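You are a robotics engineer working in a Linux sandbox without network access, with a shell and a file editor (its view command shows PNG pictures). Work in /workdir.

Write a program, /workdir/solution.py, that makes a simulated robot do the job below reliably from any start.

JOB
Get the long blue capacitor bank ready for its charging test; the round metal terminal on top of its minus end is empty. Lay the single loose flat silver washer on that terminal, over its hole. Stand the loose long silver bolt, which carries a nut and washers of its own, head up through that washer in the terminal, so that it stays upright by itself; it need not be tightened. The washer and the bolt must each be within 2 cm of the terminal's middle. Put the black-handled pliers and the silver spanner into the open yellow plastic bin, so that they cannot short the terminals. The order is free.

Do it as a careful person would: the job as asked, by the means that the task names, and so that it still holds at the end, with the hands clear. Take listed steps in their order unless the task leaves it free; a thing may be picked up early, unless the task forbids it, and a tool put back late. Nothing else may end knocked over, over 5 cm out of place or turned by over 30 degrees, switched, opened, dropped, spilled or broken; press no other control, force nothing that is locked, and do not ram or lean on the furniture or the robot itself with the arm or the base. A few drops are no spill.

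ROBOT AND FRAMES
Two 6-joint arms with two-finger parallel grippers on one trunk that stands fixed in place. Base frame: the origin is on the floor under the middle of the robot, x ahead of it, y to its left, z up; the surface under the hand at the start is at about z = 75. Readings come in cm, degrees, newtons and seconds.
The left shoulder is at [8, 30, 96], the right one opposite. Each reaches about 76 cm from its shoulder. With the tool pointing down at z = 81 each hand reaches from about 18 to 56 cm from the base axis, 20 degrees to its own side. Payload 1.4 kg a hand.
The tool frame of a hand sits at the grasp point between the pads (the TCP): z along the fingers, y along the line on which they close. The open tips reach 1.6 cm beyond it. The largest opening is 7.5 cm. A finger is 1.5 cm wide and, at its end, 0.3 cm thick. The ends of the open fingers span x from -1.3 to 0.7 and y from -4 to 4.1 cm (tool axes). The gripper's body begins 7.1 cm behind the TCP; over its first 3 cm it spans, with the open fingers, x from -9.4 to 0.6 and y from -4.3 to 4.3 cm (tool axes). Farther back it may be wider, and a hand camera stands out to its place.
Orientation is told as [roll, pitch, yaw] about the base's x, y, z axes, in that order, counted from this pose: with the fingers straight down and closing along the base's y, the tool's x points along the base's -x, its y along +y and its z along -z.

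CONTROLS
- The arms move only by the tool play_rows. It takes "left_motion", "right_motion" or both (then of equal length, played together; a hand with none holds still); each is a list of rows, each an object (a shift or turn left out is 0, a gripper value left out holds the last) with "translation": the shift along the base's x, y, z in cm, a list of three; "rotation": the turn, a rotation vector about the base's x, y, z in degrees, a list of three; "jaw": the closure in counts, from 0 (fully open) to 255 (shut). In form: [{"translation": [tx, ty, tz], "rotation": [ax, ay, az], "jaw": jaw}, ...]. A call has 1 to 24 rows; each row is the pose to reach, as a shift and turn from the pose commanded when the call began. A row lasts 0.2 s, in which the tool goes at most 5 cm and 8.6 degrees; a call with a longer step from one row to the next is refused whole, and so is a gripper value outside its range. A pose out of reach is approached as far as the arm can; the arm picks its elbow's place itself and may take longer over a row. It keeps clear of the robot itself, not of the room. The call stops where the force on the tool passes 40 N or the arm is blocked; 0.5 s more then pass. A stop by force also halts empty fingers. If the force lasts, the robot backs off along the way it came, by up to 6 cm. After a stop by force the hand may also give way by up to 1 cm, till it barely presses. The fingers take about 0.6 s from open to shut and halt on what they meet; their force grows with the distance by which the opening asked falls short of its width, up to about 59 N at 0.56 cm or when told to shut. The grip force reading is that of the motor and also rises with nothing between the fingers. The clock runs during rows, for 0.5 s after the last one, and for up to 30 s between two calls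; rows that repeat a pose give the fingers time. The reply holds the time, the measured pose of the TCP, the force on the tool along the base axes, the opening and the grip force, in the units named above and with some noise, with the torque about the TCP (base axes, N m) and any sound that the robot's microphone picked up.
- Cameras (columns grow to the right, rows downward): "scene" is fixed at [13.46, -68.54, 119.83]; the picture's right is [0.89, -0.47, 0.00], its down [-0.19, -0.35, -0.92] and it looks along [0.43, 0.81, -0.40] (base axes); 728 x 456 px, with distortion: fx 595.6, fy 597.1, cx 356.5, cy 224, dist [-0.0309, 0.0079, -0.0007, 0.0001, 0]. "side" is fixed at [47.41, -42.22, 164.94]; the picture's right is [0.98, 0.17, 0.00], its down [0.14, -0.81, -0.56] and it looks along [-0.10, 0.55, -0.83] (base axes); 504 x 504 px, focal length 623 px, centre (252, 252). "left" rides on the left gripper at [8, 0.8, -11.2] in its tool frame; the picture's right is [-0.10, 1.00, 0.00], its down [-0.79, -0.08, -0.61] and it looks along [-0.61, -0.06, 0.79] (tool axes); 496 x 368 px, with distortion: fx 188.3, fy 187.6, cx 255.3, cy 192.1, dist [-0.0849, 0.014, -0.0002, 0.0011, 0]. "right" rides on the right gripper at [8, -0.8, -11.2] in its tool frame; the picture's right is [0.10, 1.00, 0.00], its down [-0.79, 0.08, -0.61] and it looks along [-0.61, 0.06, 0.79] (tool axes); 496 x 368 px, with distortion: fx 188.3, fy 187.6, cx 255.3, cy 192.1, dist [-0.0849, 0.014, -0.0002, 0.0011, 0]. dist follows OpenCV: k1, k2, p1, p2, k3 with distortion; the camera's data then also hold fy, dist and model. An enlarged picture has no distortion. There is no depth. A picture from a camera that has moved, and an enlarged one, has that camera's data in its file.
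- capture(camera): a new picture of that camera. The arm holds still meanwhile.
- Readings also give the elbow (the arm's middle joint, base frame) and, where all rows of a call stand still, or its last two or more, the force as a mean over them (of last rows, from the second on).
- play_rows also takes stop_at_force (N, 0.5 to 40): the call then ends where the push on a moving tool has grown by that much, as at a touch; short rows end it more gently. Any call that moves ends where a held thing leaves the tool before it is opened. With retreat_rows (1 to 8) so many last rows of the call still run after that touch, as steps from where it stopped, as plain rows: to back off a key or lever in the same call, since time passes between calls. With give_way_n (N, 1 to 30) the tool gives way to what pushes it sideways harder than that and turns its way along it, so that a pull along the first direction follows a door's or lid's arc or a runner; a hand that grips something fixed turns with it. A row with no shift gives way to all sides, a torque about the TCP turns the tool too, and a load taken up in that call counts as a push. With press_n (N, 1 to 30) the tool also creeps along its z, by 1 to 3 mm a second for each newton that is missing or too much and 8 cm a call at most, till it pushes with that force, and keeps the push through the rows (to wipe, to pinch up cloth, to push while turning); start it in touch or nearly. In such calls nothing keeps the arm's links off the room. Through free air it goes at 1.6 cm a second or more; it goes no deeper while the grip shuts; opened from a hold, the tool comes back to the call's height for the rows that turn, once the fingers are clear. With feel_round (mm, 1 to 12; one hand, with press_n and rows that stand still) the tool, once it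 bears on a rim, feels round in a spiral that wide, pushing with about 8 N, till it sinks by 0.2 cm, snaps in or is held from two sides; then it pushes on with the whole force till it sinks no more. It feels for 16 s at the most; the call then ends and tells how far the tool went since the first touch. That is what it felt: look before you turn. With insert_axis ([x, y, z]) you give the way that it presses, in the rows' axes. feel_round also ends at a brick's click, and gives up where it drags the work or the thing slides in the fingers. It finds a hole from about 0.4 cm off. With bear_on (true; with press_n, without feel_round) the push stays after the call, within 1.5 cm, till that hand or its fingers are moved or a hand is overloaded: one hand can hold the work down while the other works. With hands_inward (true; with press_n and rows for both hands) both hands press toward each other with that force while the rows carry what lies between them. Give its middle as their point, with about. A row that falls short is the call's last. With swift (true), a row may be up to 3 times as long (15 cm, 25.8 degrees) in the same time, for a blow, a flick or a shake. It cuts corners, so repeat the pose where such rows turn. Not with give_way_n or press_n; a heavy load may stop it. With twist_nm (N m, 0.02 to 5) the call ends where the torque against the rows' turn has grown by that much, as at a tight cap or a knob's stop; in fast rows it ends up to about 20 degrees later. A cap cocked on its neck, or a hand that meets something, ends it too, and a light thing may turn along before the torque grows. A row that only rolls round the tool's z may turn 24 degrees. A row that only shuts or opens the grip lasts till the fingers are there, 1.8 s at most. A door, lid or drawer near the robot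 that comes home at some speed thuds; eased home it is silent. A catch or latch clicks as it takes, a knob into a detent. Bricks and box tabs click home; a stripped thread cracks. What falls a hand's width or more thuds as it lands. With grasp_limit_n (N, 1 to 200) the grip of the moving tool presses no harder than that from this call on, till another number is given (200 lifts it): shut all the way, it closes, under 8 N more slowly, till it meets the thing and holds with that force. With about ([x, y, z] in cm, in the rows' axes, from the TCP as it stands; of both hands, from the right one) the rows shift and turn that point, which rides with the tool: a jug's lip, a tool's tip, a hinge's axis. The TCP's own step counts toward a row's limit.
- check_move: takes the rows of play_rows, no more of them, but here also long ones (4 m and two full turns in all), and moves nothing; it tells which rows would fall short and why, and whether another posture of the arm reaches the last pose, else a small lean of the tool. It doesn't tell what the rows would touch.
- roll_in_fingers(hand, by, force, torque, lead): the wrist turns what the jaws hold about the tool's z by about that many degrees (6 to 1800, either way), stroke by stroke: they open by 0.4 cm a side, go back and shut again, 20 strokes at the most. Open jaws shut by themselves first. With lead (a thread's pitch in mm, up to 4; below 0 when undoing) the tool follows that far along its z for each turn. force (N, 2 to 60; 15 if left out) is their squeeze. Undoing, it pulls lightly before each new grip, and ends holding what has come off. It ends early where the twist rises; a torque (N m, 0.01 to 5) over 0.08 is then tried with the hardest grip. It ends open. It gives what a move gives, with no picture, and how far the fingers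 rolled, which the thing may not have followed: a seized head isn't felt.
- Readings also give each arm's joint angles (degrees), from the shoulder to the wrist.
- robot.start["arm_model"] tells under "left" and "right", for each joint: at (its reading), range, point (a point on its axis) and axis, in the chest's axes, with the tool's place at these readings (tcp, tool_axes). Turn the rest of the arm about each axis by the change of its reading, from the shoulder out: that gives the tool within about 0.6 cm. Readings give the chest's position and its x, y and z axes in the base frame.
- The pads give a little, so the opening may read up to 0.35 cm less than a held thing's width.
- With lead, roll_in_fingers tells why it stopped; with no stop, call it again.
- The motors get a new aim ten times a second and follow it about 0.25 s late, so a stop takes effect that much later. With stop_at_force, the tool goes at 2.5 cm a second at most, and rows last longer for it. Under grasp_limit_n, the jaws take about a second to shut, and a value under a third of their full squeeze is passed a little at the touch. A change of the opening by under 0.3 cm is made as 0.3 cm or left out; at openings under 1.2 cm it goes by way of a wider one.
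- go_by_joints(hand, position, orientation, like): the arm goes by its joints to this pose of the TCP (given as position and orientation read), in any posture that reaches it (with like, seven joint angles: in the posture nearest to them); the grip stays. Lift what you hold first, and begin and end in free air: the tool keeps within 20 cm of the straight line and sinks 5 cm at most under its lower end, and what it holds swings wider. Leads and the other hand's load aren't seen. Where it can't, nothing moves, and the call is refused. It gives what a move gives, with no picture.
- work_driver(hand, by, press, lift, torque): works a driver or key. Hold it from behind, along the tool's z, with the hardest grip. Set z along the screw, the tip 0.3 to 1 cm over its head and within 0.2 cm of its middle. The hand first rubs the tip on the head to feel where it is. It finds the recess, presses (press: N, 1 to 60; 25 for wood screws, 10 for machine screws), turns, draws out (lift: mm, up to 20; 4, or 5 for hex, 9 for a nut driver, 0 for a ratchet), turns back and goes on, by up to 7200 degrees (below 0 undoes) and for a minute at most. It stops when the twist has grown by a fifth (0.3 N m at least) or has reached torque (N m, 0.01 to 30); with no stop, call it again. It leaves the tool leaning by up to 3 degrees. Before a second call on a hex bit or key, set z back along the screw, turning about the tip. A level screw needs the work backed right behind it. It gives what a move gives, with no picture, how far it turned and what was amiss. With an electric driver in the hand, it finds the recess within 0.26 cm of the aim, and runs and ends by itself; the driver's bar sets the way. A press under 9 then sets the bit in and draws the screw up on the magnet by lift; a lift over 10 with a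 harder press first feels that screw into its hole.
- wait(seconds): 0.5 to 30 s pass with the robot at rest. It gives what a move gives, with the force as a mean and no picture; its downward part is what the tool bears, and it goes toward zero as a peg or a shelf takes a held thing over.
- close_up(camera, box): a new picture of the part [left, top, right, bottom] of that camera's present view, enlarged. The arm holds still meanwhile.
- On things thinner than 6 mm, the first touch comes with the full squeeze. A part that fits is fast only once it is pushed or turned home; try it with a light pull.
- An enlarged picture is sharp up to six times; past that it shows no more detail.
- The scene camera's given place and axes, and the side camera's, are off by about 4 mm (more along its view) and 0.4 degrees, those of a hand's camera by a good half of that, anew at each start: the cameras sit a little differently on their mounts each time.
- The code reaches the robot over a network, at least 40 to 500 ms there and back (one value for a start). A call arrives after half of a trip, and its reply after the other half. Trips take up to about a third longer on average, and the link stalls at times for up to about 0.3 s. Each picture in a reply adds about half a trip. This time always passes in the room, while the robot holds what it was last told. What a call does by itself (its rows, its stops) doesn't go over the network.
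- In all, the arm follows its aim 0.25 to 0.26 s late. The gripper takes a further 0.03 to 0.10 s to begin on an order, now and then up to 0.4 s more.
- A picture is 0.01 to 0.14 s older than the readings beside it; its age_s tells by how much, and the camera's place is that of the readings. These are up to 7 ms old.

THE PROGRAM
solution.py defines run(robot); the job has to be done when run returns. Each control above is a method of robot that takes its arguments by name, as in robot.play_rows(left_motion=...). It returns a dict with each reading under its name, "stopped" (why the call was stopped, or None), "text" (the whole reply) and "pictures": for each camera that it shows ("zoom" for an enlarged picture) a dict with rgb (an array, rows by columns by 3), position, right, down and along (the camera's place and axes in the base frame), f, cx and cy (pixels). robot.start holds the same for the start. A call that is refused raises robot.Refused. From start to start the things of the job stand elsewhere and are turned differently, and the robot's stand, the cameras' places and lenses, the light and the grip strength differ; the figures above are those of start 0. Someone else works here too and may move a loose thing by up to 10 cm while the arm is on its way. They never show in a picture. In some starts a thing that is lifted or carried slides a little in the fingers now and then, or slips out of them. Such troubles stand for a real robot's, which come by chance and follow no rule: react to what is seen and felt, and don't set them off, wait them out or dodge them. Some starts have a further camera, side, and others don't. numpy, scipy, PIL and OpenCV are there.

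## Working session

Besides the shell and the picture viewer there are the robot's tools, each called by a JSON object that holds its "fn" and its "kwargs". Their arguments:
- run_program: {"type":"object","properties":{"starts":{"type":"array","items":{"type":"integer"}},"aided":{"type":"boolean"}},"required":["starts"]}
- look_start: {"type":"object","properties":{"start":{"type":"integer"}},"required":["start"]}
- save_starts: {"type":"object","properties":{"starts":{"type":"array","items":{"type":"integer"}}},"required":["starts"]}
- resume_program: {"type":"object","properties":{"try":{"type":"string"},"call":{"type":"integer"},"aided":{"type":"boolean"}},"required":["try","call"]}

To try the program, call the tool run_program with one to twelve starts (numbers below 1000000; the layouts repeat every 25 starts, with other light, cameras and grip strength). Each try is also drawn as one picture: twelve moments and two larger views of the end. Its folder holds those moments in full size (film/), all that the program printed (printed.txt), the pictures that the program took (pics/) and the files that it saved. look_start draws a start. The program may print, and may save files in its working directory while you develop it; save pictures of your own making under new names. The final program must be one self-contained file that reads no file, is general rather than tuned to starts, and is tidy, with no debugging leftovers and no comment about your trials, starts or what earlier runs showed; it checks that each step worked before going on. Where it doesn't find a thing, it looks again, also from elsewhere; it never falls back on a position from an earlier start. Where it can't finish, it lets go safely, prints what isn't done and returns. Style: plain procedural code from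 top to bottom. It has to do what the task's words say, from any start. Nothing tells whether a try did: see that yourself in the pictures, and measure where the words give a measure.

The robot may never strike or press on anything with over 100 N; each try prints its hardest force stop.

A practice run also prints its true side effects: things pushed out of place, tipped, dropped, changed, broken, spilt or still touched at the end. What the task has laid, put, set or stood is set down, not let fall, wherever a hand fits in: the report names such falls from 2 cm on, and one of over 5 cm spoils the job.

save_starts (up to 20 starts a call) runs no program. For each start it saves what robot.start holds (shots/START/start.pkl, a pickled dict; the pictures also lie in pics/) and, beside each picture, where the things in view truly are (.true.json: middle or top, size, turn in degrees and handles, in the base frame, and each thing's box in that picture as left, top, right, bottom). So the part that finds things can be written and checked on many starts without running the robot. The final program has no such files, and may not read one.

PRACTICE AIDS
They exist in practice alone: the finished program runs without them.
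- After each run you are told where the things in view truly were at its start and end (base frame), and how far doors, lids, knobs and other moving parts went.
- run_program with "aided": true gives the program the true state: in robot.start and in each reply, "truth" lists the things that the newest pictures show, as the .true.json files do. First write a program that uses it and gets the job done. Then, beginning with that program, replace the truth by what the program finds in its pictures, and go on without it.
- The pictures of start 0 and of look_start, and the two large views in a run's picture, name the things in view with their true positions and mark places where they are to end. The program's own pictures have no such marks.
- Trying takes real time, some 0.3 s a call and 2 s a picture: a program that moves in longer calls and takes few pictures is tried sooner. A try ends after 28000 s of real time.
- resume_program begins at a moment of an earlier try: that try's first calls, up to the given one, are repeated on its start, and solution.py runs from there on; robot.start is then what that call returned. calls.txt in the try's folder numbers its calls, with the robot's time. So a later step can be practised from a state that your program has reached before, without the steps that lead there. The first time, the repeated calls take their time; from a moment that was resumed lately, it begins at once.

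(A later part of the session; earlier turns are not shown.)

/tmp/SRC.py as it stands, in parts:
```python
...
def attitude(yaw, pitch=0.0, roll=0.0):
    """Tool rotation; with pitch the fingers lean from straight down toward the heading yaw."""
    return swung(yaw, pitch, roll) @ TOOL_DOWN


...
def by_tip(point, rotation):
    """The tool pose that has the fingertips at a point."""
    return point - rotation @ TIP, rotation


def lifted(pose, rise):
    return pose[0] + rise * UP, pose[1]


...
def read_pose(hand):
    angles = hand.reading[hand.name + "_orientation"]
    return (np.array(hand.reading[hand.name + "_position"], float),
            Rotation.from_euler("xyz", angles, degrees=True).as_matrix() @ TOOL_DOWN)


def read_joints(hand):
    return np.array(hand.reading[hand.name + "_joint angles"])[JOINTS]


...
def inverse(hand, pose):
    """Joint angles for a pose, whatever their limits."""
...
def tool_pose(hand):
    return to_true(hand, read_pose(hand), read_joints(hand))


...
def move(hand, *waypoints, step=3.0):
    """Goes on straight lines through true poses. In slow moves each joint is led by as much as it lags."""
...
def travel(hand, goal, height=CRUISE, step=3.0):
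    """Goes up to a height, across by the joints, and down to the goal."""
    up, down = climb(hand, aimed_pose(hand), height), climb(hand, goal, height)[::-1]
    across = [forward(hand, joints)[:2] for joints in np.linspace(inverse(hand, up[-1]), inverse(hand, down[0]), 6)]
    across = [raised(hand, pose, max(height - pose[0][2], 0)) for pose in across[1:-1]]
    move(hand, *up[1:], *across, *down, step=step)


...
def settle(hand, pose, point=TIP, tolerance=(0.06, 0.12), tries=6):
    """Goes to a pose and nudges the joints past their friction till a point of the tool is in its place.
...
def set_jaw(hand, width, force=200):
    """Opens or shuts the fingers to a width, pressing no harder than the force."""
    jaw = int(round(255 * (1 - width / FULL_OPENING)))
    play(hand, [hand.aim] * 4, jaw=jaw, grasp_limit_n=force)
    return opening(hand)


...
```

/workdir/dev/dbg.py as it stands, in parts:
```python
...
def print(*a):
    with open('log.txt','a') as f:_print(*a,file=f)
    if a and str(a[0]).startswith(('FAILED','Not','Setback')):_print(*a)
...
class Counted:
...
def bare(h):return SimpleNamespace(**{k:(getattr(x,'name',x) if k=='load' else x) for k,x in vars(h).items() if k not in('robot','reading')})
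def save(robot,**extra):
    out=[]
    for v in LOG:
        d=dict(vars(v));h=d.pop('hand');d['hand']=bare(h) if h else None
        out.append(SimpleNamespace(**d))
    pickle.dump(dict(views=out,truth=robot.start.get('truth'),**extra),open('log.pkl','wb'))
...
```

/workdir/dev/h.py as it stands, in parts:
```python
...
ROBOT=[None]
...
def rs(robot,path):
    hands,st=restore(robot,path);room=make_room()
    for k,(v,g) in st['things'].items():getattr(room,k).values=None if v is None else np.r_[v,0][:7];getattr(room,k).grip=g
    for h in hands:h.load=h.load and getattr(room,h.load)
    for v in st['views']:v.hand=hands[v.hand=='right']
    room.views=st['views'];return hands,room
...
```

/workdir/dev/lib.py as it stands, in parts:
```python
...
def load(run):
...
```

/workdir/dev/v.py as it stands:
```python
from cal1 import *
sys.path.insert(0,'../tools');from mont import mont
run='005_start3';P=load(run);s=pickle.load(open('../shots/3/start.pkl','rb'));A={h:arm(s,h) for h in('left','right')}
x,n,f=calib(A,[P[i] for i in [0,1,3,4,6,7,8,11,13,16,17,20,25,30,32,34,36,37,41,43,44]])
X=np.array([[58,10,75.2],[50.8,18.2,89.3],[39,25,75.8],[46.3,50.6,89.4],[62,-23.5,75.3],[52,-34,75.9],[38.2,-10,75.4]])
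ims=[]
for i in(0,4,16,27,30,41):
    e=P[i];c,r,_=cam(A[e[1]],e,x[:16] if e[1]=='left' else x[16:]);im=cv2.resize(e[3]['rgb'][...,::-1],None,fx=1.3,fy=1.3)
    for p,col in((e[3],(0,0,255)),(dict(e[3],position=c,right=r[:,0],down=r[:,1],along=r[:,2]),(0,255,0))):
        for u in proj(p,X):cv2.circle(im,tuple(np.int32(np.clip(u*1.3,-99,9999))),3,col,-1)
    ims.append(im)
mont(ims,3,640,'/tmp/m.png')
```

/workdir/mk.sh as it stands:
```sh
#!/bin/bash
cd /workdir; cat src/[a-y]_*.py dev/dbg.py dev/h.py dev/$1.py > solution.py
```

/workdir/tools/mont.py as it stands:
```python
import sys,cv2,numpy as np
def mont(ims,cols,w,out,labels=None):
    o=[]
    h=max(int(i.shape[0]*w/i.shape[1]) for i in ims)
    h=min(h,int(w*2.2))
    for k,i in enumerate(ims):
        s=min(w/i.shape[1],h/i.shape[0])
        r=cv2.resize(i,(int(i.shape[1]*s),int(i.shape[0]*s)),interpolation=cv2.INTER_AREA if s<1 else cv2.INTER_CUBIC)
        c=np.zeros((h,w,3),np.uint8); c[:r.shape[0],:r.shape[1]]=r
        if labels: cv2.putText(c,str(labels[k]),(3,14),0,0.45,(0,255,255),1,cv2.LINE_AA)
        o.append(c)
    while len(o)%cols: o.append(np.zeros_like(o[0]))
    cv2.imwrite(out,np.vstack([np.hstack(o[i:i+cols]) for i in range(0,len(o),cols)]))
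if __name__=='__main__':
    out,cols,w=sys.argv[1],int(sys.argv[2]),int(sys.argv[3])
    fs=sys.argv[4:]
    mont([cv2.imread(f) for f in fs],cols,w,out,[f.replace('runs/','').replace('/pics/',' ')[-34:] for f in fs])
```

```bash
cd /workdir; grep -n "washer\|seat\|Setback\|stopped" runs/031_start7/log.txt | head -40| cut -c1-220; cat tools/v.py tools/p.py; ls runs/031_start4 runs/031_start4/film
```

```text
10:Setback with the spanner: the spanner is no longer where it was.
47:  283 washer MISS 0.07 [ 32.44 -18.76  75.46   0.     0.     0.     0.  ] d [-1.22  0.07  0.21  0.  ] w 7.5 tip [ 28.87 -10.06  99.63] [53.0, 0.0, 75.1] -90.0 0
48:  286 washer ok   0.51 [53.13 -0.01 74.67  0.    0.    0.    0.  ] d [ 0.46 -0.01 -0.58  0.  ] w 7.5 tip [44.69  5.13 99.53] [53.0, 0.0, 75.1] -90.0 0
50:  290 washer ok   0.45 [53.1   0.15 75.15  0.    0.    0.    0.  ] d [-0.03  0.17  0.48  0.  ] w 3.29 tip [53.13 -0.02 80.37] [53.0, 0.0, 75.1] -90.0 0
52:  296 washer ok   0.60 [53.1   0.16 75.12  0.    0.    0.    0.  ] d [-0.    0.01 -0.03  0.  ] w 3.29 tip [52.79  0.16 76.91] [53.0, 0.0, 75.1] -90.0 0
54:  302 washer ok   0.62 [53.09  0.17 75.08  0.    0.    0.    0.  ] d [-0.01  0.   -0.04  0.  ] w 3.29 tip [52.79  0.19 75.29] [53.0, 0.0, 75.1] -90.0 0
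56:  315 washer ok   0.58 [53.02 -0.06 75.05  0.01 -0.   -0.    0.  ] d [-0.07 -0.23 -0.03  0.  ] w 2.24 tip [53.44 -0.2  74.78] [53.0, -0.3, 75.1] -92.0 0
57:  319 washer ok   0.48 [52.91  0.09 77.96  0.01 -0.01 -0.06  0.  ] d [ 0.01 -0.   -0.01  0.  ] w 2.24 tip [53.31 -0.05 77.71] [52.8, -0.2, 78.0] -92.0 0
59:  323 washer ok   0.60 [ 46.98   7.78  91.56   0.01  -0.01 -16.01   0.  ] d [ 0.01 -0.04 -0.01  0.  ] w 2.24 tip [47.32  7.58 91.3 ] [46.8, 7.6, 91.5] -108.0 0
63:   call 331 play_rows stopped: stopped in row 6 (left hand): the held thing left the tool; the commanded pose is now the measured one
64:Setback with the washer: the left arm stopped: stopped in row 6 (left hand): the held thing left the tool; the commanded pose is now the measured one.
65:  339 washer MISS 0.02 [ 46.04   8.88  75.46   0.     0.   -16.01   0.  ] d [-0.03  0.39  0.21  0.  ] w 7.49 tip [41.21 11.07 99.64] [43.9, 9.2, 89.2] 174.0 13
66:  343 washer MISS 0.32 [46.69  7.86 87.62  0.    0.    0.    0.  ] d [ 0.71 -0.68 -1.89  0.  ] w 7.49 tip [43.28 10.03 99.6 ] [43.9, 9.2, 89.2] 174.0 13
67:  346 washer MISS 0.06 [ 32.46 -18.62  75.12   0.     0.     0.     0.  ] d [-1.2   0.22 -0.13  0.  ] w 7.49 tip [ 28.8  -10.08  99.65] [43.9, 9.2, 89.2] 174.0 13
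68:  349 washer MISS 0.06 [53.86 -0.11 75.31  0.    0.    0.    0.  ] d [ 1.19 -0.11  0.06  0.  ] w 7.49 tip [44.55  5.18 99.39] [43.9, 9.2, 89.2] 174.0 13
69:  358 washer MISS 0.10 [51.98  7.08 75.34  0.    0.    0.    0.  ] d [-1.35 -1.42  0.09  0.  ] w 7.49 tip [47.92 14.49 99.65] [43.9, 9.2, 89.2] 174.0 13
70:  361 washer MISS 0.19 [69.04 22.78 75.54  0.    0.    0.    0.  ] d [-0.29 -0.72  0.29  0.  ] w 7.49 tip [55.96 24.7  99.39] [43.9, 9.2, 89.2] 174.0 13
71:  370 washer MISS 0.04 [46.34 -4.07 75.54  0.    0.    0.    0.  ] d [-0.16 -0.57  0.29  0.  ] w 7.49 tip [40.08  1.72 99.37] [43.9, 9.2, 89.2] 174.0 13
72:  373 washer MISS 0.15 [65.6  13.75 75.16  0.    0.    0.    0.  ] d [ 0.27  1.25 -0.09  0.  ] w 7.49 tip [52.91 16.11 99.84] [43.9, 9.2, 89.2] 174.0 13
73:  382 washer MISS 0.07 [53.86 11.34 75.19  0.    0.    0.    0.  ] d [ 0.53 -0.66 -0.06  0.  ] w 7.49 tip [47.92 16.67 99.56] [43.9, 9.2, 89.2] 174.0 13
74:  385 washer MISS 0.10 [46.82  4.89 75.13  0.    0.    0.    0.  ] d [-0.85  0.72 -0.12  0.  ] w 7.49 tip [41.23  5.62 98.84] [43.9, 9.2, 89.2] 174.0 13
75:  395 washer MISS 0.08 [39.68 33.97 75.47  0.    0.    0.    0.  ] d [-0.16  0.64  0.22  0.  ] w 7.49 tip [33.31 32.42 99.39] [43.9, 9.2, 89.2] 174.0 13
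76:  398 washer MISS 0.19 [68.71 22.46 75.81  0.    0.    0.    0.  ] d [ 0.05 -1.37  0.56  0.  ] w 7.49 tip [55.33 25.42 99.66] [43.9, 9.2, 89.2] 174.0 13
77:  407 washer MISS 0.16 [59.35 11.85 75.71  0.    0.    0.    0.  ] d [0.35 0.35 0.46 0.  ] w 7.49 tip [49.62 14.88 99.54] [43.9, 9.2, 89.2] 174.0 13
78:  410 washer MISS 0.10 [29.79  5.63 75.44  0.    0.    0.    0.  ] d [ 0.79 -1.21  0.19  0.  ] w 7.49 tip [27.2   8.69 99.13] [43.9, 9.2, 89.2] 174.0 13
79:  419 washer MISS 0.07 [45.14 26.98 74.94  0.    0.    0.    0.  ] d [-1.36 -0.69 -0.31  0.  ] w 7.49 tip [42.49 28.15 99.1 ] [43.9, 9.2, 89.2] 174.0 13
80:  422 washer MISS 0.18 [46.8  41.81 75.92  0.    0.    0.    0.  ] d [ 0.47 -0.35  0.67  0.  ] w 7.49 tip [41.84 40.79 99.45] [43.9, 9.2, 89.2] 174.0 13
81:  433 washer MISS 0.09 [ 48.31 -25.48  74.71   0.     0.     0.     0.  ] d [-0.19  0.52 -0.54  0.  ] w 7.49 tip [ 41.14 -10.12  99.05] [43.9, 9.2, 89.2] 174.0 13
82:  436 washer MISS 0.10 [ 48.48 -18.92  75.41   0.     0.     0.     0.  ] d [-0.52 -1.08  0.16  0.  ] w 7.49 tip [39.85 -7.47 98.65] [43.9, 9.2, 89.2] 174.0 13
83:  446 washer MISS 0.18 [60.81 16.36 74.47  0.    0.    0.    0.  ] d [ 0.81  1.19 -0.78  0.  ] w 7.49 tip [50.64 18.   99.66] [43.9, 9.2, 89.2] 174.0 13
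84:  449 washer MISS 0.12 [42.11 28.02 75.22  0.    0.    0.    0.  ] d [-0.56 -0.82 -0.03  0.  ] w 7.49 tip [39.47 28.84 99.2 ] [43.9, 9.2, 89.2] 174.0 13
85:  459 washer MISS 0.12 [ 26.28 -27.55  74.92   0.     0.     0.     0.  ] d [ 0.44 -0.88 -0.33  0.  ] w 7.49 tip [ 22.22 -15.24  99.62] [43.9, 9.2, 89.2] 174.0 13
86:  462 washer MISS 0.12 [ 46.   -13.34  75.18   0.     0.     0.     0.  ] d [ 0.67  0.16 -0.07  0.  ] w 7.49 tip [37.89 -5.34 99.53] [43.9, 9.2, 89.2] 174.0 13
87:  471 washer MISS 0.11 [48.8  31.18 75.    0.    0.    0.    0.  ] d [-0.2   1.01 -0.25  0.  ] w 7.49 tip [44.7  38.42 99.04] [43.9, 9.2, 89.2] 174.0 13
88:  474 washer MISS 0.25 [52.84 37.8  74.66  0.    0.    0.    0.  ] d [ 0.17 -0.04 -0.59  0.  ] w 7.49 tip [46.6  36.88 99.58] [43.9, 9.2, 89.2] 174.0 13
89:  483 washer MISS 0.13 [41.23 26.39 75.34  0.    0.    0.    0.  ] d [ 0.4  -1.44  0.09  0.  ] w 7.49 tip [31.99 27.87 99.47] [43.9, 9.2, 89.2] 174.0 13
90:  486 washer MISS 0.06 [27.97 53.07 75.16  0.    0.    0.    0.  ] d [-0.53 -0.27 -0.09  0.  ] w 7.49 tip [26.44 51.39 99.47] [43.9, 9.2, 89.2] 174.0 13
91:Setback with the washer: the left camera does not find the washer.
93:  577 washer MISS 0.09 [ 44.4    8.04  74.79   0.     0.   -16.01   0.  ] d [-1.68 -0.44 -0.46  0.  ] w 7.5 tip [ 37.22 -13.62  99.97] [43.9, 9.2, 89.2] 174.0 13
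94:  580 washer MISS 0.32 [46.91  9.3  87.66  0.    0.    0.    0.  ] d [ 0.93  0.76 -1.85  0.  ] w 7.5 tip [41.92  4.57 99.69] [43.9, 9.2, 89.2] 174.0 13
# python3 tools/v.py cols width RUN:tag[,tag][:slice] ...
exec(open('/workdir/dev/lib.py').read())
cols,w=int(sys.argv[1]),int(sys.argv[2]);ims=[];lab=[]
for a in sys.argv[3:]:
    run,tags,*sl=a.split(':',2);d=load(run)
    vs=[v for v in d['views'] if v.tag in tags.split(',')]
    if sl: vs=eval('vs['+sl[0]+']')
    for v in vs:
        im=bright(v,.7)
        for k,f in enumerate(v.fits): dots(im,f[3][::2],[(255,0,0),(0,255,0),(255,0,255)][k%3],.9)
        ims.append(im);lab.append(f"{run[4:]} {v.tag} {v.call} "+' '.join('%.2f'%f[2] for f in v.fits))
show(ims,cols,w,lab)
# python3 tools/p.py cols width RUN:call,call ...   raw pictures by call number
import sys,glob,cv2,numpy as np,re
sys.path.insert(0,'/workdir/tools')
from mont import mont
cols,w=int(sys.argv[1]),int(sys.argv[2]);ims=[];lab=[]
for a in sys.argv[3:]:
    run,calls=a.split(':')
    L=[l.split() for l in open(f'/workdir/runs/{run}/calls.txt')]
    pc=[int(l[0]) for l in L if l[-1] in('close_up','capture')]
    fs=sorted([f for f in glob.glob(f'/workdir/runs/{run}/pics/*.png') if not re.search(r'/000_',f)],key=lambda f:int(f.split('/')[-1].split('_')[0]))
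    pc=pc[len(pc)-len(fs):]
    for c in map(int,calls.split(',')):
        im=cv2.imread(fs[pc.index(c)]);ims.append((255*(im/255.)**.7).astype(np.uint8));lab.append(f'{run} {c}')
mont(ims,cols,w,'/workdir/pics/m.png',lab)
runs/031_start4:
calls.txt
film
film.png
log.pkl
log.txt
mapped.pkl
pics
printed.txt
solution.py

runs/031_start4/film:
00_0s.png
01_34s.png
02_79s.png
03_130s.png
04_192s.png
05_309s.png
06_429s.png
07_673s.png
08_789s.png
09_921s.png
10_1134s.png
11_1290s.png
```

```bash
cd /workdir; sed -n 47,64p runs/031_start7/log.txt | cut -c1-200; sed -n 300,335p runs/031_start7/calls.txt; for s in 1 3 5; do grep -A14 "washer ok" runs/031_start$s/log.txt | grep -v "settle\|plan" | head -16 | cut -c1-180; echo; done
```

```text
  283 washer MISS 0.07 [ 32.44 -18.76  75.46   0.     0.     0.     0.  ] d [-1.22  0.07  0.21  0.  ] w 7.5 tip [ 28.87 -10.06  99.63] [53.0, 0.0, 75.1] -90.0 0
  286 washer ok   0.51 [53.13 -0.01 74.67  0.    0.    0.    0.  ] d [ 0.46 -0.01 -0.58  0.  ] w 7.5 tip [44.69  5.13 99.53] [53.0, 0.0, 75.1] -90.0 0
  plan [  0.  -11.1  19.9   0.    0.    0.    0.    0.  -17.8   0.    0. ] 1.4
  290 washer ok   0.45 [53.1   0.15 75.15  0.    0.    0.    0.  ] d [-0.03  0.17  0.48  0.  ] w 3.29 tip [53.13 -0.02 80.37] [53.0, 0.0, 75.1] -90.0 0
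     settle 3 [0.08 0.07 0.21]
  296 washer ok   0.60 [53.1   0.16 75.12  0.    0.    0.    0.  ] d [-0.    0.01 -0.03  0.  ] w 3.29 tip [52.79  0.16 76.91] [53.0, 0.0, 75.1] -90.0 0
     settle 4 [0.05 0.03 0.  ]
  302 washer ok   0.62 [53.09  0.17 75.08  0.    0.    0.    0.  ] d [-0.01  0.   -0.04  0.  ] w 3.29 tip [52.79  0.19 75.29] [53.0, 0.0, 75.1] -90.0 0
     settle 7 [ 0.12 -0.01  0.22]
  315 washer ok   0.58 [53.02 -0.06 75.05  0.01 -0.   -0.    0.  ] d [-0.07 -0.23 -0.03  0.  ] w 2.24 tip [53.44 -0.2  74.78] [53.0, -0.3, 75.1] -92.0 0
  319 washer ok   0.48 [52.91  0.09 77.96  0.01 -0.01 -0.06  0.  ] d [ 0.01 -0.   -0.01  0.  ] w 2.24 tip [53.31 -0.05 77.71] [52.8, -0.2, 78.0] -92.0 0
  plan [  0.    0.    0.  -16.2   0.    0. ] 1.2
  323 washer ok   0.60 [ 46.98   7.78  91.56   0.01  -0.01 -16.01   0.  ] d [ 0.01 -0.04 -0.01  0.  ] w 2.24 tip [47.32  7.58 91.3 ] [46.8, 7.6, 91.5] -108.0 0
  325 terminal ok   0.67 [45.98  8.54 89.26  0.    0.    0.    0.  ] d [ 0.2   0.13 -0.07  0.  ] w 2.24 tip [47.32  7.59 91.3 ] [43.5, 24.9, 82.1] -82.0 0
  plan [  0.    0.    0.  -16.2   0.    0. ] 1.4
     settle 5 [-0.04 -0.03 -0.02]
   call 331 play_rows stopped: stopped in row 6 (left hand): the held thing left the tool; the commanded pose is now the measured one
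Setback with the washer: the left arm stopped: stopped in row 6 (left hand): the held thing left the tool; the commanded pose is now the measured one.
300 434.7 s play_rows
301 435.8 s wait
302 435.9 s close_up
303 437.2 s play_rows
304 438.4 s play_rows
305 439.6 s play_rows
306 440.9 s play_rows
307 442.1 s play_rows
308 443.3 s play_rows
309 444.6 s play_rows
310 447.1 s play_rows
311 449.7 s play_rows
312 451.1 s play_rows
313 452.1 s wait
314 453.2 s wait
315 453.3 s close_up
316 456.1 s play_rows
317 457.1 s wait
318 458.2 s wait
319 458.3 s close_up
320 463.1 s play_rows
321 464.2 s wait
322 465.2 s wait
323 465.3 s close_up
324 466.6 s wait
325 466.7 s close_up
326 468.6 s play_rows
327 469.8 s play_rows
328 471.0 s play_rows
329 472.2 s play_rows
330 473.3 s play_rows
331 475.7 s play_rows
332 477.3 s play_rows
333 479.5 s play_rows
334 480.9 s play_rows
335 483.8 s play_rows
  176 washer ok   0.51 [48.08  4.88 74.77  0.    0.    0.    0.  ] d [ 0.25 -0.12 -0.48  0.  ] w 7.51 tip [42.5   8.31 99.62] [48.0, 5.0, 75.1] -90.0 0
  181 washer ok   0.43 [48.2   5.23 75.4   0.    0.    0.    0.  ] d [0.11 0.35 0.63 0.  ] w 3.3 tip [47.68  4.76 80.18] [48.0, 5.0, 75.1] -90.0 0
  186 washer ok   0.60 [48.21  5.2  75.43  0.    0.    0.    0.  ] d [ 0.02 -0.03  0.04  0.  ] w 3.3 tip [47.9   5.19 77.45] [48.0, 5.0, 75.1] -90.0 0
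  193 washer ok   0.56 [48.11  5.21 75.51  0.    0.    0.    0.  ] d [-0.1   0.01  0.08  0.  ] w 3.3 tip [47.94  5.18 75.56] [48.0, 5.0, 75.1] -90.0 0
  203 washer ok   0.53 [48.12  4.94 75.43  0.01 -0.01  0.    0.  ] d [ 0.01 -0.26 -0.08  0.  ] w 2.31 tip [48.07  4.97 75.04] [48.0, 4.8, 75.1] -90.0 0
  207 washer ok   0.54 [48.    5.04 78.12  0.02  0.02 -0.02  0.  ] d [ 0.09 -0.05 -0.1   0.  ] w 2.31 tip [47.86  5.1  77.84] [47.8, 4.9, 77.8] -90.0 1
  211 washer ok   0.59 [ 41.93  12.61  92.04   0.    -0.03 -26.93   0.  ] d [-0.03  0.01  0.04  0.  ] w 2.31 tip [41.87 12.74 91.71] [41.7, 12.4, 91.7] -117.0 2
  213 terminal ok   0.66 [41.02 13.57 89.53  0.    0.    0.    0.  ] d [ 0.16  0.12 -0.09  0.  ] w 2.31 tip [41.87 12.75 91.71] [38.5, 29.9, 82.1] -82.0 0
  221 seat 0.54 [41.02 13.48 89.64 -0.03 -0.01] [40.9, 13.3, 89.4]
  225 seat 0.50 [40.99 13.46 89.77 -0.06  0.02] [40.9, 13.3, 89.4]
checkpoint washer call 227
  230 bolt ok   0.58 [28.93 19.99 74.93  0.01  0.    0.    0.  ] d [-0.07 -0.18 -0.07  0.  ] w 7.51 tip [27.31 20.78 99.31] [29.0, 20.0, 78.4] -90.0 0
  234 bolt ok   0.58 [28.86 19.85 75.01  0.02  0.01  0.    0.  ] d [-0.06 -0.14  0.08  0.  ] w 3.16 tip [29.05 20.36 85.24] [29.0, 20.0, 78.4] -90.0 0
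  239 bolt ok   0.64 [28.94 19.86 75.01  0.02 -0.    0.    0.  ] d [0.08 0.02 0.   0.  ] w 3.16 tip [28.87 20.33 81.92] [29.0, 20.0, 78.4] -90.0 0
  242 bolt ok   0.60 [28.94 19.79 74.98  0.01 -0.    0.    0.  ] d [ 0.   -0.08 -0.03  0.  ] w 3.16 tip [28.95 20.24 80.1 ] [29.0, 20.0, 78.4] -90.0 0

  197 washer ok   0.52 [57.97  9.64 74.76  0.    0.    0.    0.  ] d [ 0.31 -0.36 -0.49  0.  ] w 7.5 tip [47.66 14.22 99.59] [58.0, 10.0, 75.1] -90.0 0
  202 washer ok   0.45 [58.33  9.73 74.97  0.    0.    0.    0.  ] d [0.36 0.09 0.21 0.  ] w 3.29 tip [57.31  9.68 80.12] [58.0, 10.0, 75.1] -90.0 0
  208 washer ok   0.57 [58.46  9.94 74.89  0.    0.    0.    0.  ] d [ 0.13  0.2  -0.07  0.  ] w 3.29 tip [58.    9.74 76.85] [58.0, 10.0, 75.1] -90.0 0
  216 washer ok   0.65 [58.42  9.93 74.89  0.    0.    0.    0.  ] d [-0.04 -0.01 -0.01  0.  ] w 3.29 tip [58.2   9.93 75.03] [58.0, 10.0, 75.1] -90.0 0
Setback with the washer: the washer is not in the fingers.
  235 washer ok   0.53 [57.97  9.55 74.8   0.    0.    0.    0.  ] d [-0.44 -0.38 -0.09  0.  ] w 7.5 tip [47.96 14.17 99.39] [57.9, 9.8, 75.1] -99.0 0
  240 washer ok   0.48 [58.32  9.59 74.99  0.    0.    0.    0.  ] d [0.35 0.04 0.2  0.  ] w 3.25 tip [57.87  9.61 80.41] [57.9, 9.8, 75.1] -99.0 0
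  245 washer ok   0.61 [58.3   9.73 74.92  0.    0.    0.    0.  ] d [-0.02  0.13 -0.07  0.  ] w 3.25 tip [57.87  9.73 76.57] [57.9, 9.8, 75.1] -99.0 0
  250 washer ok   0.66 [58.3   9.77 74.87  0.    0.    0.    0.  ] d [-0.    0.05 -0.05  0.  ] w 3.25 tip [58.07  9.73 75.1 ] [57.9, 9.8, 75.1] -99.0 0
  257 washer ok   0.65 [58.52  9.44 74.9   0.02  0.01 -0.    0.  ] d [ 0.23 -0.33  0.03  0.  ] w 2.33 tip [58.59  9.43 74.66] [58.4, 9.4, 75.1] -100.0 0
  262 washer ok   0.50 [58.15  9.42 77.23  0.01  0.01 -0.16  0.  ] d [-0.02 -0.01  0.    0.  ] w 2.33 tip [58.23  9.42 76.99] [57.9, 9.6, 77.4] -100.0 0
  267 washer ok   0.74 [51.94 17.89 91.38  0.01 -0.01 -5.66  0.  ] d [ 0.17 -0.02 -0.08  0.  ] w 2.33 tip [51.86 17.92 91.24] [51.6, 17.8, 91.5] -105.0 1
  269 terminal ok   0.67 [50.98 18.43 89.2   0.    0.    0.    0.  ] d [ 0.17  0.07 -0.27  0.  ] w 2.33 tip [51.87 17.91 91.26] [48.5, 34.9, 82.1] -82.0 0
  279 seat 0.56 [50.98 18.31 89.29  0.17 -0.01] [50.8, 18.3, 89.4]
  285 seat 0.54 [51.2  18.29 89.2   0.15 -0.08] [50.9, 18.3, 89.4]
  294 seat 0.56 [51.37 18.27 89.25 -0.07  0.01] [51.1, 18.2, 89.4]

  280 washer ok   0.56 [48.13  9.86 74.87  0.    0.    0.    0.  ] d [ 0.13 -0.31 -0.38  0.  ] w 7.5 tip [42.1  13.02 99.47] [48.0, 10.0, 75.1] -90.0 0
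  284 washer ok   0.44 [48.05  9.93 75.06  0.    0.    0.    0.  ] d [-0.08  0.07  0.19  0.  ] w 3.27 tip [47.91  9.7  80.79] [48.0, 10.0, 75.1] -90.0 0
  289 washer ok   0.66 [48.05 10.   75.22  0.    0.    0.    0.  ] d [-0.    0.07  0.16  0.  ] w 3.27 tip [47.71  9.89 77.02] [48.0, 10.0, 75.1] -90.0 0
  294 washer ok   0.66 [48.08 10.07 75.26  0.    0.    0.    0.  ] d [0.03 0.07 0.04 0.  ] w 3.27 tip [47.78  9.99 75.5 ] [48.0, 10.0, 75.1] -90.0 0
  307 washer ok   0.67 [48.35  9.97 75.14 -0.   -0.01  0.    0.  ] d [ 0.28 -0.1  -0.11  0.  ] w 2.3 tip [47.92 10.05 74.85] [48.3, 9.9, 75.1] -79.0 0
  311 washer ok   0.56 [48.16 10.07 77.64  0.01 -0.01 -0.06  0.  ] d [ 0.06  0.03 -0.    0.  ] w 2.3 tip [47.66 10.12 77.36] [48.0, 10.1, 77.6] -79.0 1
  315 washer ok   0.67 [42.34 17.73 91.96  0.01 -0.   -8.98  0.  ] d [-0.05  0.02  0.02  0.  ] w 2.3 tip [41.9  17.85 91.65] [42.2, 17.8, 91.8] -88.0 0
  317 terminal ok   0.64 [40.99 18.28 89.34  0.    0.    0.    0.  ] d [ 0.18  0.02 -0.09  0.  ] w 2.3 tip [41.89 17.85 91.65] [38.5, 34.9, 82.1] -82.0 0
  323 seat 0.56 [41.06 18.22 89.52 -0.07  0.02] [40.9, 18.3, 89.4]
  328 seat 0.52 [41.01 18.25 89.66 -0.07  0.03] [40.9, 18.3, 89.4]
checkpoint washer call 330
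  333 bolt ok   0.58 [28.98 24.84 74.9   0.01 -0.01  0.    0.  ] d [-0.02 -0.33 -0.1   0.  ] w 7.49 tip [26.32 25.84 99.49] [29.0, 25.0, 78.4] -90.0 0
  337 bolt ok   0.60 [28.81 24.72 75.07  0.01 -0.    0.    0.  ] d [-0.17 -0.12  0.16  0.  ] w 3.17 tip [29.04 25.24 85.47] [29.0, 25.0, 78.4] -90.0 0
  342 bolt ok   0.63 [28.84 24.81 75.13  0.01 -0.    0.    0.  ] d [0.03 0.09 0.06 0.  ] w 3.17 tip [28.65 25.13 81.89] [29.0, 25.0, 78.4] -90.0 0
  347 bolt ok   0.65 [28.85 24.71 75.09  0.01 -0.01  0.    0.  ] d [ 0.01 -0.1  -0.04  0.  ] w 3.17 tip [28.82 25.13 80.26] [29.0, 25.0, 78.4] -90.0 0
```

```bash
cd /workdir; grep -H -B3 "stopped: stopped" runs/0*/log.txt | grep -v "plan\|settle" | cut -c1-230 | tail -40; grep -l "left the tool" runs/*/printed.txt
```

```text
runs/024_start0/log.txt-  148 pliers ok   0.45 [37.37 12.81 75.75  0.02 -0.   87.04  4.64] d [ 0.09  0.04 -0.06  0.53] w 5.3 tip [36.94  5.59 75.04] [38.2, 9.5, 75.6] 87.0 0
runs/024_start0/log.txt-  153 pliers ok   0.58 [36.71 12.09 76.36  0.05  0.1  87.33  4.64] d [-0.03 -0.04 -0.52  0.17] w 5.29 tip [36.3   4.9  76.44] [37.5, 8.7, 76.4] 87.0 7
runs/024_start0/log.txt-grip [-6.56 -0.    3.2 ] 55.6
runs/024_start0/log.txt:   call 154 play_rows stopped: stopped in row 5 (right hand): the held thing left the tool; the commanded pose is now the measured one
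runs/024_start0/log.txt:FAILED the right arm stopped: stopped in row 5 (right hand): the held thing left the tool; the commanded pose is now the measured one
--
runs/026_start0/log.txt-  258 bolt ok   0.37 [33.77 24.92 75.24  0.    0.   -4.96  0.  ] d [ 0.13  0.05 -0.13  0.85] w 2.98 tip [33.3  25.02 81.73] [34.0, 25.0, 78.4] -90.0 0
runs/026_start0/log.txt-  270 bolt ok   0.43 [33.84 24.86 75.01  0.02  0.   -7.93  0.  ] d [ 0.08 -0.06 -0.23 -2.97] w 1.16 tip [33.42 25.01 81.6 ] [34.0, 25.0, 78.4] -90.0 0
runs/026_start0/log.txt:   call 271 play_rows stopped: stopped in row 3 (left hand): the held thing left the tool; the commanded pose is now the measured one
runs/026_start0/log.txt:Setback with the bolt: the left arm stopped: stopped in row 3 (left hand): the held thing left the tool; the commanded pose is now the measured one.
--
runs/028_start6/log.txt-  107 spanner ok   0.65 [ 29.24 -30.15  75.64  -0.06  -0.03 -74.5    0.  ] d [-0.58 -0.13 -0.09  0.28] w 1.31 tip [ 29.22 -30.29  75.16] [29.4, -30.1, 75.4] -74.0 1
runs/028_start6/log.txt-  111 spanner ok   0.47 [ 28.99 -30.16  78.6   -0.1   -0.05 -74.97   0.  ] d [-0.06 -0.02  0.02 -0.37] w 1.31 tip [ 29.01 -30.27  78.1 ] [29.2, -30.1, 78.3] -74.0 1
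runs/028_start6/log.txt:   call 112 play_rows stopped: stopped in row 5 (right hand): the held thing left the tool; the commanded pose is now the measured one
runs/028_start6/log.txt:Setback with the spanner: the right arm stopped: stopped in row 5 (right hand): the held thing left the tool; the commanded pose is now the measured one.
--
runs/029_start6/log.txt-  257 washer ok   0.63 [ 42.02   7.6   91.47   0.01  -0.02 -20.46   0.  ] d [ 0.01 -0.05 -0.01  0.  ] w 2.25 tip [41.77  7.78 91.35] [41.6, 7.5, 91.5] -106.0 1
runs/029_start6/log.txt-  259 terminal ok   0.69 [41.07  8.5  89.31  0.    0.    0.    0.  ] d [ 0.25  0.08 -0.11  0.  ] w 2.25 tip [41.77  7.79 91.35] [38.5, 24.9, 82.1] -82.0 0
runs/029_start6/log.txt:   call 264 play_rows stopped: stopped in row 3 (left hand): the held thing left the tool; the commanded pose is now the measured one
--
runs/031_start1/log.txt-  250 bolt ok   0.60 [29.01 19.86 75.02 -0.01 -0.01 -0.    0.  ] d [0.07 0.07 0.04 0.  ] w 1.6 tip [28.92 20.22 80.1 ] [29.0, 20.0, 78.4] -90.0 2
runs/031_start1/log.txt-  254 bolt ok   0.60 [28.86 20.   77.99 -0.01 -0.    0.04  0.  ] d [0.03 0.   0.09 0.  ] w 1.6 tip [28.77 20.35 82.98] [28.8, 20.1, 81.3] -90.0 1
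runs/031_start1/log.txt:   call 255 play_rows stopped: stopped in row 5 (left hand): the held thing left the tool; the commanded pose is now the measured one
runs/031_start1/log.txt:Setback with the bolt: the left arm stopped: stopped in row 5 (left hand): the held thing left the tool; the commanded pose is now the measured one.
--
runs/031_start4/log.txt-  110 spanner ok   0.36 [ 33.09 -19.75  75.44  -0.02   0.03  77.67   0.  ] d [-0.92  0.1   0.09  1.05] w 1.25 tip [ 33.16 -20.06  75.01] [33.3, -19.8, 75.4] 78.0 1
runs/031_start4/log.txt-  114 spanner ok   0.32 [ 33.11 -19.74  78.38   0.05   0.02  76.92   0.  ] d [ 0.09 -0.05  0.07 -0.8 ] w 1.25 tip [ 33.07 -20.02  77.88] [33.2, -19.8, 78.1] 78.0 1
runs/031_start4/log.txt:   call 115 play_rows stopped: stopped in row 4 (right hand): the held thing left the tool; the commanded pose is now the measured one
runs/031_start4/log.txt:Setback with the spanner: the right arm stopped: stopped in row 4 (right hand): the held thing left the tool; the commanded pose is now the measured one.
--
runs/031_start4/log.txt-  135 spanner ok   0.42 [ 32.35 -19.79  75.4    0.     0.    69.06   0.  ] d [ 0.07 -0.03 -0.01 -0.13] w 3.19 tip [ 32.33 -19.8   75.51] [32.6, -19.9, 75.2] 70.0 0
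runs/031_start4/log.txt-  143 spanner ok   0.43 [ 31.58 -19.63  75.29  -0.     0.    70.58   0.  ] d [-0.77  0.16 -0.11  1.03] w 1.25 tip [ 31.72 -19.64  75.01] [31.8, -19.6, 75.2] 71.0 1
runs/031_start4/log.txt:   call 144 play_rows stopped: stopped in row 7 (right hand): the held thing left the tool; the commanded pose is now the measured one
runs/031_start4/log.txt:Setback with the spanner: the right arm stopped: stopped in row 7 (right hand): the held thing left the tool; the commanded pose is now the measured one.
--
runs/031_start7/log.txt-  325 terminal ok   0.67 [45.98  8.54 89.26  0.    0.    0.    0.  ] d [ 0.2   0.13 -0.07  0.  ] w 2.24 tip [47.32  7.59 91.3 ] [43.5, 24.9, 82.1] -82.0 0
runs/031_start7/log.txt:   call 331 play_rows stopped: stopped in row 6 (left hand): the held thing left the tool; the commanded pose is now the measured one
runs/031_start7/log.txt:Setback with the washer: the left arm stopped: stopped in row 6 (left hand): the held thing left the tool; the commanded pose is now the measured one.
runs/012_start1/printed.txt
runs/013_start1/printed.txt
runs/021_start1/printed.txt
runs/024_start0/printed.txt
runs/026_start0/printed.txt
runs/028_start6/printed.txt
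runs/029_start6/printed.txt
runs/031_start1/printed.txt
runs/031_start4/printed.txt
runs/031_start7/printed.txt
```

```bash
cd /workdir; cat dev/lib.py | head -60; cat dev/g3.py; python3 - <<'E'
import pickle
s=pickle.load(open('shots/0/start.pkl','rb'))
print(s['arm_model']['left']['range']); print(s['arm_model']['left']['at'])
E
```

```text
import sys,pickle,glob,os
sys.path.insert(0,'/workdir/tools')
from mont import mont
src=''.join(open(f).read() for f in sorted(glob.glob('/workdir/src/[a-y]_*.py')))
exec(compile(src,'SRC','exec'))
open('/tmp/SRC.py','w').write(src)
np.set_printoptions(precision=2,suppress=True,linewidth=200)
def load(run):
    d=pickle.load(open(f'/workdir/runs/{run}/log.pkl','rb'))
    d['T']={t['name']:t for t in (d.get('truth') or [])}
    if run[:3] in('007','008'):
        for v in d['views']: v.centre=v.centre-0.5
    hs={}
    for v in d['views']:
        if v.hand is not None: v.hand=hs.setdefault(v.hand.name,v.hand)
    d['hands']=hs
    return d
RUNS=['007_start1','007_start5','007_start6','008_start3','008_start8','008_start11','008_start14','008_start17']
def tagged(d,tag): return [v for v in d['views'] if v.tag==tag]

def show(ims,cols,w,labels=None,out='/workdir/pics/m.png'):
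    ims=[np.ascontiguousarray(i[...,::-1] if i.ndim==3 else np.dstack([i]*3)) for i in ims]
    mont(ims,cols,w,out,labels)
def bright(v,g=0.55): return (255*(v.rgb/255.)**g).astype(np.uint8)
def dots(im,px,col=(255,0,0),r=1):
    for p in np.reshape(px,(-1,2)):
        if abs(p).max()<5000: cv2.circle(im,(int(round(p[0]*16)),int(round(p[1]*16))),int(r*16),col,-1,cv2.LINE_AA,4)
    return im
def cal(r): return pickle.load(open(f'/tmp/{r}.pkl','rb'))
def go(robot):
    S=6;hands,room=rs(robot,'/workdir/runs/028_start%d/pliers.pkl'%S);L,R=hands;B=room.bolt;CAP[0]=1200
    persist(lay_washer,room.washer,(L,R),room);ck('washer',hands,room)
    find(L,room,B);grasp(L,room,B);lift(L,B);ck('lifted',hands,room)
    tb=lambda:[truth(robot,NAMES['bolt'])[k] for k in('centre','tilt')]+[truth(robot,'washer')['centre']]
    for a in((0,0),(.1,0),(-.1,0),(0,.1),(0,-.1),(.2,0),(-.2,0),(0,.2),(0,-.2),(0,0)):
        hover(L,room,B,2.4);find_hole(L,room);p,r=plan_rest(L,room,B);T=room.terminal.values[:3].copy()
        lower_onto_terminal(L,B,(p+r[:,:2]@a,r),.55,.1);check_grip(L,B);q=tool_pose(L)
        F=np.c_[heading(bearing(r[:,0])),heading(bearing(r[:,1])),UP]
        print('TRY',a,'tip-hole',(B.values[:3]-T)@F,tb())
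        ok=thread_holds(L,B);check_grip(L,B);print('   ->',ok,(B.values[:3]-T)@F,tb())
        if ok:
            c=B.values[:3];e=tool_pose(L);move(L,*(lifted(turned(e,c,g),.3) for g in range(15,91,15)),step=2);move(L,lifted(aimed_pose(L),3),step=1);check_grip(L,B);print('   out',(B.values[:3]-T)@F);L.load=B
[[-148.0, 173.0], [-88.0, 118.0], [0.0, 0.0], [2.0, 175.0], [-88.0, 88.0], [2.0, 178.0], [-118.0, 118.0]]
[0.26, 7.86, 0.0, 118.3, 53.5, 89.94, -0.14]
```

```bash
cd /workdir; cat > dev/k1.py <<'E'
def go(robot):
    hands,room=rs(robot,'/workdir/runs/031_start4/mapped.pkl');L,R=hands;D=[]
    def rec(h,tag):
        h.reading=robot.wait(seconds=.6);r=h.reading;p=read_pose(h)
        D.append(dict(tag=tag,hand=h.name,aim=h.aim,qa=inverse(h,h.aim),qr=inverse(h,p),q=read_joints(h),pose=p,true=tool_pose(h),F=r[h.name+'_ft_force'],T=r[h.name+'_wrist_torque']))
    for h,xy,yaw,pitch in((R,(34,-20),60,6),(R,(34,-20),-15,25),(L,(29,33),0,20),(L,(30,5),-30,10)):
        set_jaw(h,4.5);pose=by_tip(np.r_[xy,75.4],attitude(yaw,pitch))
        try:
            travel(h,lifted(pose,2));settle(h,pose);rec(h,'free')
            for dz in(.5,1,1.5,2.2,3,4):
                move(h,lifted(pose,-dz),step=.3);rec(h,dz)
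            move(h,lifted(pose,3),step=1);rec(h,'up')
        except Failed as e:print('FAILED',e)
    pickle.dump((D,[bare(h) for h in hands]),open('soft.pkl','wb'))
def run(robot):
    robot=Counted(robot);ROBOT[0]=robot
    try:go(robot)
    finally:save(robot)
E
./mk.sh k1; python3 - <<'E'
import json
for t in json.load(open('/workdir/shots/4/pics/000_scene.true.json')) if False else []:print(t)
E
ls shots/4 shots/4/pics; python3 -c "
import pickle
d=pickle.load(open('/workdir/runs/031_start4/log.pkl','rb'))
for t in d['truth']:print(t['name'],t['centre'],t['size'],t['yaw'])"
```

```text
shots/4:
pics
start.pkl

shots/4/pics:
000_left.json
000_left.png
000_left.true.json
000_right.json
000_right.png
000_right.true.json
000_scene.json
000_scene.png
000_scene.true.json
000_side.json
000_side.png
000_side.true.json
washer [53.0, 0.0, 75.1] [2.4, 2.4, 0.3] -90.0
supercapacitor bank [43.5, 24.9, 82.1] [37.4, 6.2, 14.3] -82.0
minus terminal bolt [34.0, 15.0, 78.4] [1.8, 1.8, 6.8] -90.0
pliers [38.8, 0.1, 75.6] [16.4, 4.1, 1.2] 81.0
parts bin [53.0, -22.0, 81.2] [15.0, 23.5, 12.5] -90.0
spanner [34.3, -20.0, 75.4] [17.4, 3.0, 0.9] 75.0Traceback (most recent call last):
  File "<string>", line 4, in <module>
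    for t in d['truth']:print(t['name'],t['centre'],t['size'],t['yaw'])
                                                    ~^^^^^^^^
KeyError: 'size'
```

```bash
cd /workdir; sed -i 's/for h,xy,yaw,pitch in((R,(34,-20),60,6),(R,(34,-20),-15,25),(L,(29,33),0,20),(L,(30,5),-30,10)):/for h,xy,yaw,pitch in((R,(34,-20),72,6),(R,(35,-38),-15,25),(R,(35,-38),-90,20),(L,(53,0),-15,20)):/; s/        except Failed as e:print(.FAILED.,e)/        except Failed as e:print("FAILED",e)\n        park(h)/' dev/k1.py; ./mk.sh k1; tail -20 solution.py
```

```text
def make_room():ROOM[0]=_room();return ROOM[0]
def go(robot):
    hands,room=rs(robot,'/workdir/runs/031_start4/mapped.pkl');L,R=hands;D=[]
    def rec(h,tag):
        h.reading=robot.wait(seconds=.6);r=h.reading;p=read_pose(h)
        D.append(dict(tag=tag,hand=h.name,aim=h.aim,qa=inverse(h,h.aim),qr=inverse(h,p),q=read_joints(h),pose=p,true=tool_pose(h),F=r[h.name+'_ft_force'],T=r[h.name+'_wrist_torque']))
    for h,xy,yaw,pitch in((R,(34,-20),72,6),(R,(35,-38),-15,25),(R,(35,-38),-90,20),(L,(53,0),-15,20)):
        set_jaw(h,4.5);pose=by_tip(np.r_[xy,75.4],attitude(yaw,pitch))
        try:
            travel(h,lifted(pose,2));settle(h,pose);rec(h,'free')
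            for dz in(.5,1,1.5,2.2,3,4):
                move(h,lifted(pose,-dz),step=.3);rec(h,dz)
            move(h,lifted(pose,3),step=1);rec(h,'up')
        except Failed as e:print("FAILED",e)
        park(h)
    pickle.dump((D,[bare(h) for h in hands]),open('soft.pkl','wb'))
def run(robot):
    robot=Counted(robot);ROBOT[0]=robot
    try:go(robot)
    finally:save(robot)
```

{"fn": "resume_program", "kwargs": {"try": "031_start4", "call": 88, "aided": true}}

```text
start 4: the program ran to its end; ended at 267 s after 96 calls; force stops 2, the hardest at 43 N; side effects: none; picture: runs/032_start4/film.png
truly, at the start (base frame, cm): washer middle [53.0, 0.0, 75.1], turned -90.0 degrees; supercapacitor bank middle [43.5, 24.9, 82.1], turned -82.0 degrees; minus terminal bolt middle [34.0, 15.0, 78.4], turned -90.0 degrees; pliers middle [38.8, 0.1, 75.6], turned 81.0 degrees; parts bin middle [53.0, -22.0, 81.2], turned -90.0 degrees; spanner middle [34.3, -20.0, 75.4], turned 75.0 degrees; plus terminal washer middle [41.3, 40.6, 89.4], slid to -0.0 (shut 0.0, open 2.7); plus terminal nut middle [41.3, 40.6, 90.0], turned to 90.0 degrees (shut 0.0, open 7862.0); plus terminal bolt middle [41.3, 40.6, 91.1], turned -82.0 degrees; minus terminal nut middle [34.0, 15.0, 76.5], turned to 90.0 degrees (shut 0.0, open 12470.0); marker pen middle [47.0, -44.0, 75.9], turned 7.0 degrees; minus terminal washer middle [34.0, 15.0, 75.8], slid to -0.02 (shut 0.0, open 4.3); glass fuse middle [57.0, -33.5, 75.3], turned -65.0 degrees; pen middle [45.0, -51.0, 75.5], turned -6.0 degrees; adapter plus wire middle [51.4, 34.0, 75.4]; ceramic fuse middle [61.0, -34.7, 75.3], turned -105.0 degrees
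truly, at the end (base frame, cm): washer middle [53.0, 0.0, 75.1], turned -90.0 degrees; supercapacitor bank middle [43.5, 24.9, 82.1], turned -82.0 degrees; minus terminal bolt middle [34.0, 15.0, 78.4], turned -90.0 degrees; pliers middle [38.8, 0.1, 75.6], turned 81.0 degrees; parts bin middle [53.0, -22.0, 81.2], turned -90.0 degrees; spanner middle [34.3, -20.0, 75.4], turned 75.0 degrees; plus terminal bolt middle [41.3, 40.6, 91.1], turned -82.0 degrees; plus terminal nut middle [41.3, 40.6, 90.0], turned to 90.0 degrees (shut 0.0, open 7862.0); plus terminal washer middle [41.3, 40.6, 89.4], slid to -0.0 (shut 0.0, open 2.7); minus terminal nut middle [34.0, 15.0, 76.5], turned to 90.0 degrees (shut 0.0, open 12470.0); minus terminal washer middle [34.0, 15.0, 75.8], slid to -0.02 (shut 0.0, open 4.3); marker pen middle [47.0, -44.0, 75.9], turned 7.0 degrees; pen middle [45.0, -51.0, 75.5], turned -6.0 degrees; adapter plus wire middle [51.4, 34.0, 75.4]; fan rotor middle [34.6, 62.8, 85.8], turned to -0.0 degrees (shut 0.0, open 360.0); adapter plus wire middle [50.5, 42.3, 75.5]
truly, parts that move: plus terminal washer slides from 0 (shut) to 27 (open) mm: -0 at the start, -0 to -0 on the way, -0 at the end; plus terminal nut turns from 0 (shut) to 7862 (open) degrees: 90 at the start, 90 to 90 on the way, 90 at the end; minus terminal nut turns from 0 (shut) to 12470 (open) degrees: 90 at the start, 90 to 90 on the way, 90 at the end; minus terminal washer slides from 0 (shut) to 43 (open) mm: -0.2 at the start, -0.2 to -0.2 on the way, -0.2 at the end; black alligator clip lever turns from 0 (shut) to 38 (open) degrees: -0 at the start, -0 to -0 on the way, -0 at the end; fan rotor turns from 0 (shut) to 360 (open) degrees: -0 at the start, -0 to -0 on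 the way, -0 at the end; pliers handle turns from 0 (shut) to 34 (open) degrees: 5 at the start, 5 to 5 on the way, 5 at the end; multimeter range dial turns from 0 (shut) to 180 (open) degrees: 54 at the start, 54 to 54 on the way, 54 at the end
FAILED the right arm stopped: stopped in row 3 (right hand): the force on the tool passed its limit at 43 N (the readings are from after the stop); the commanded pose is now the measured one
FAILED the right arm stopped: stopped in row 5 (right hand): the force on the tool passed its limit at 41 N (the readings are from after the stop); the commanded pose is now the measured one
```

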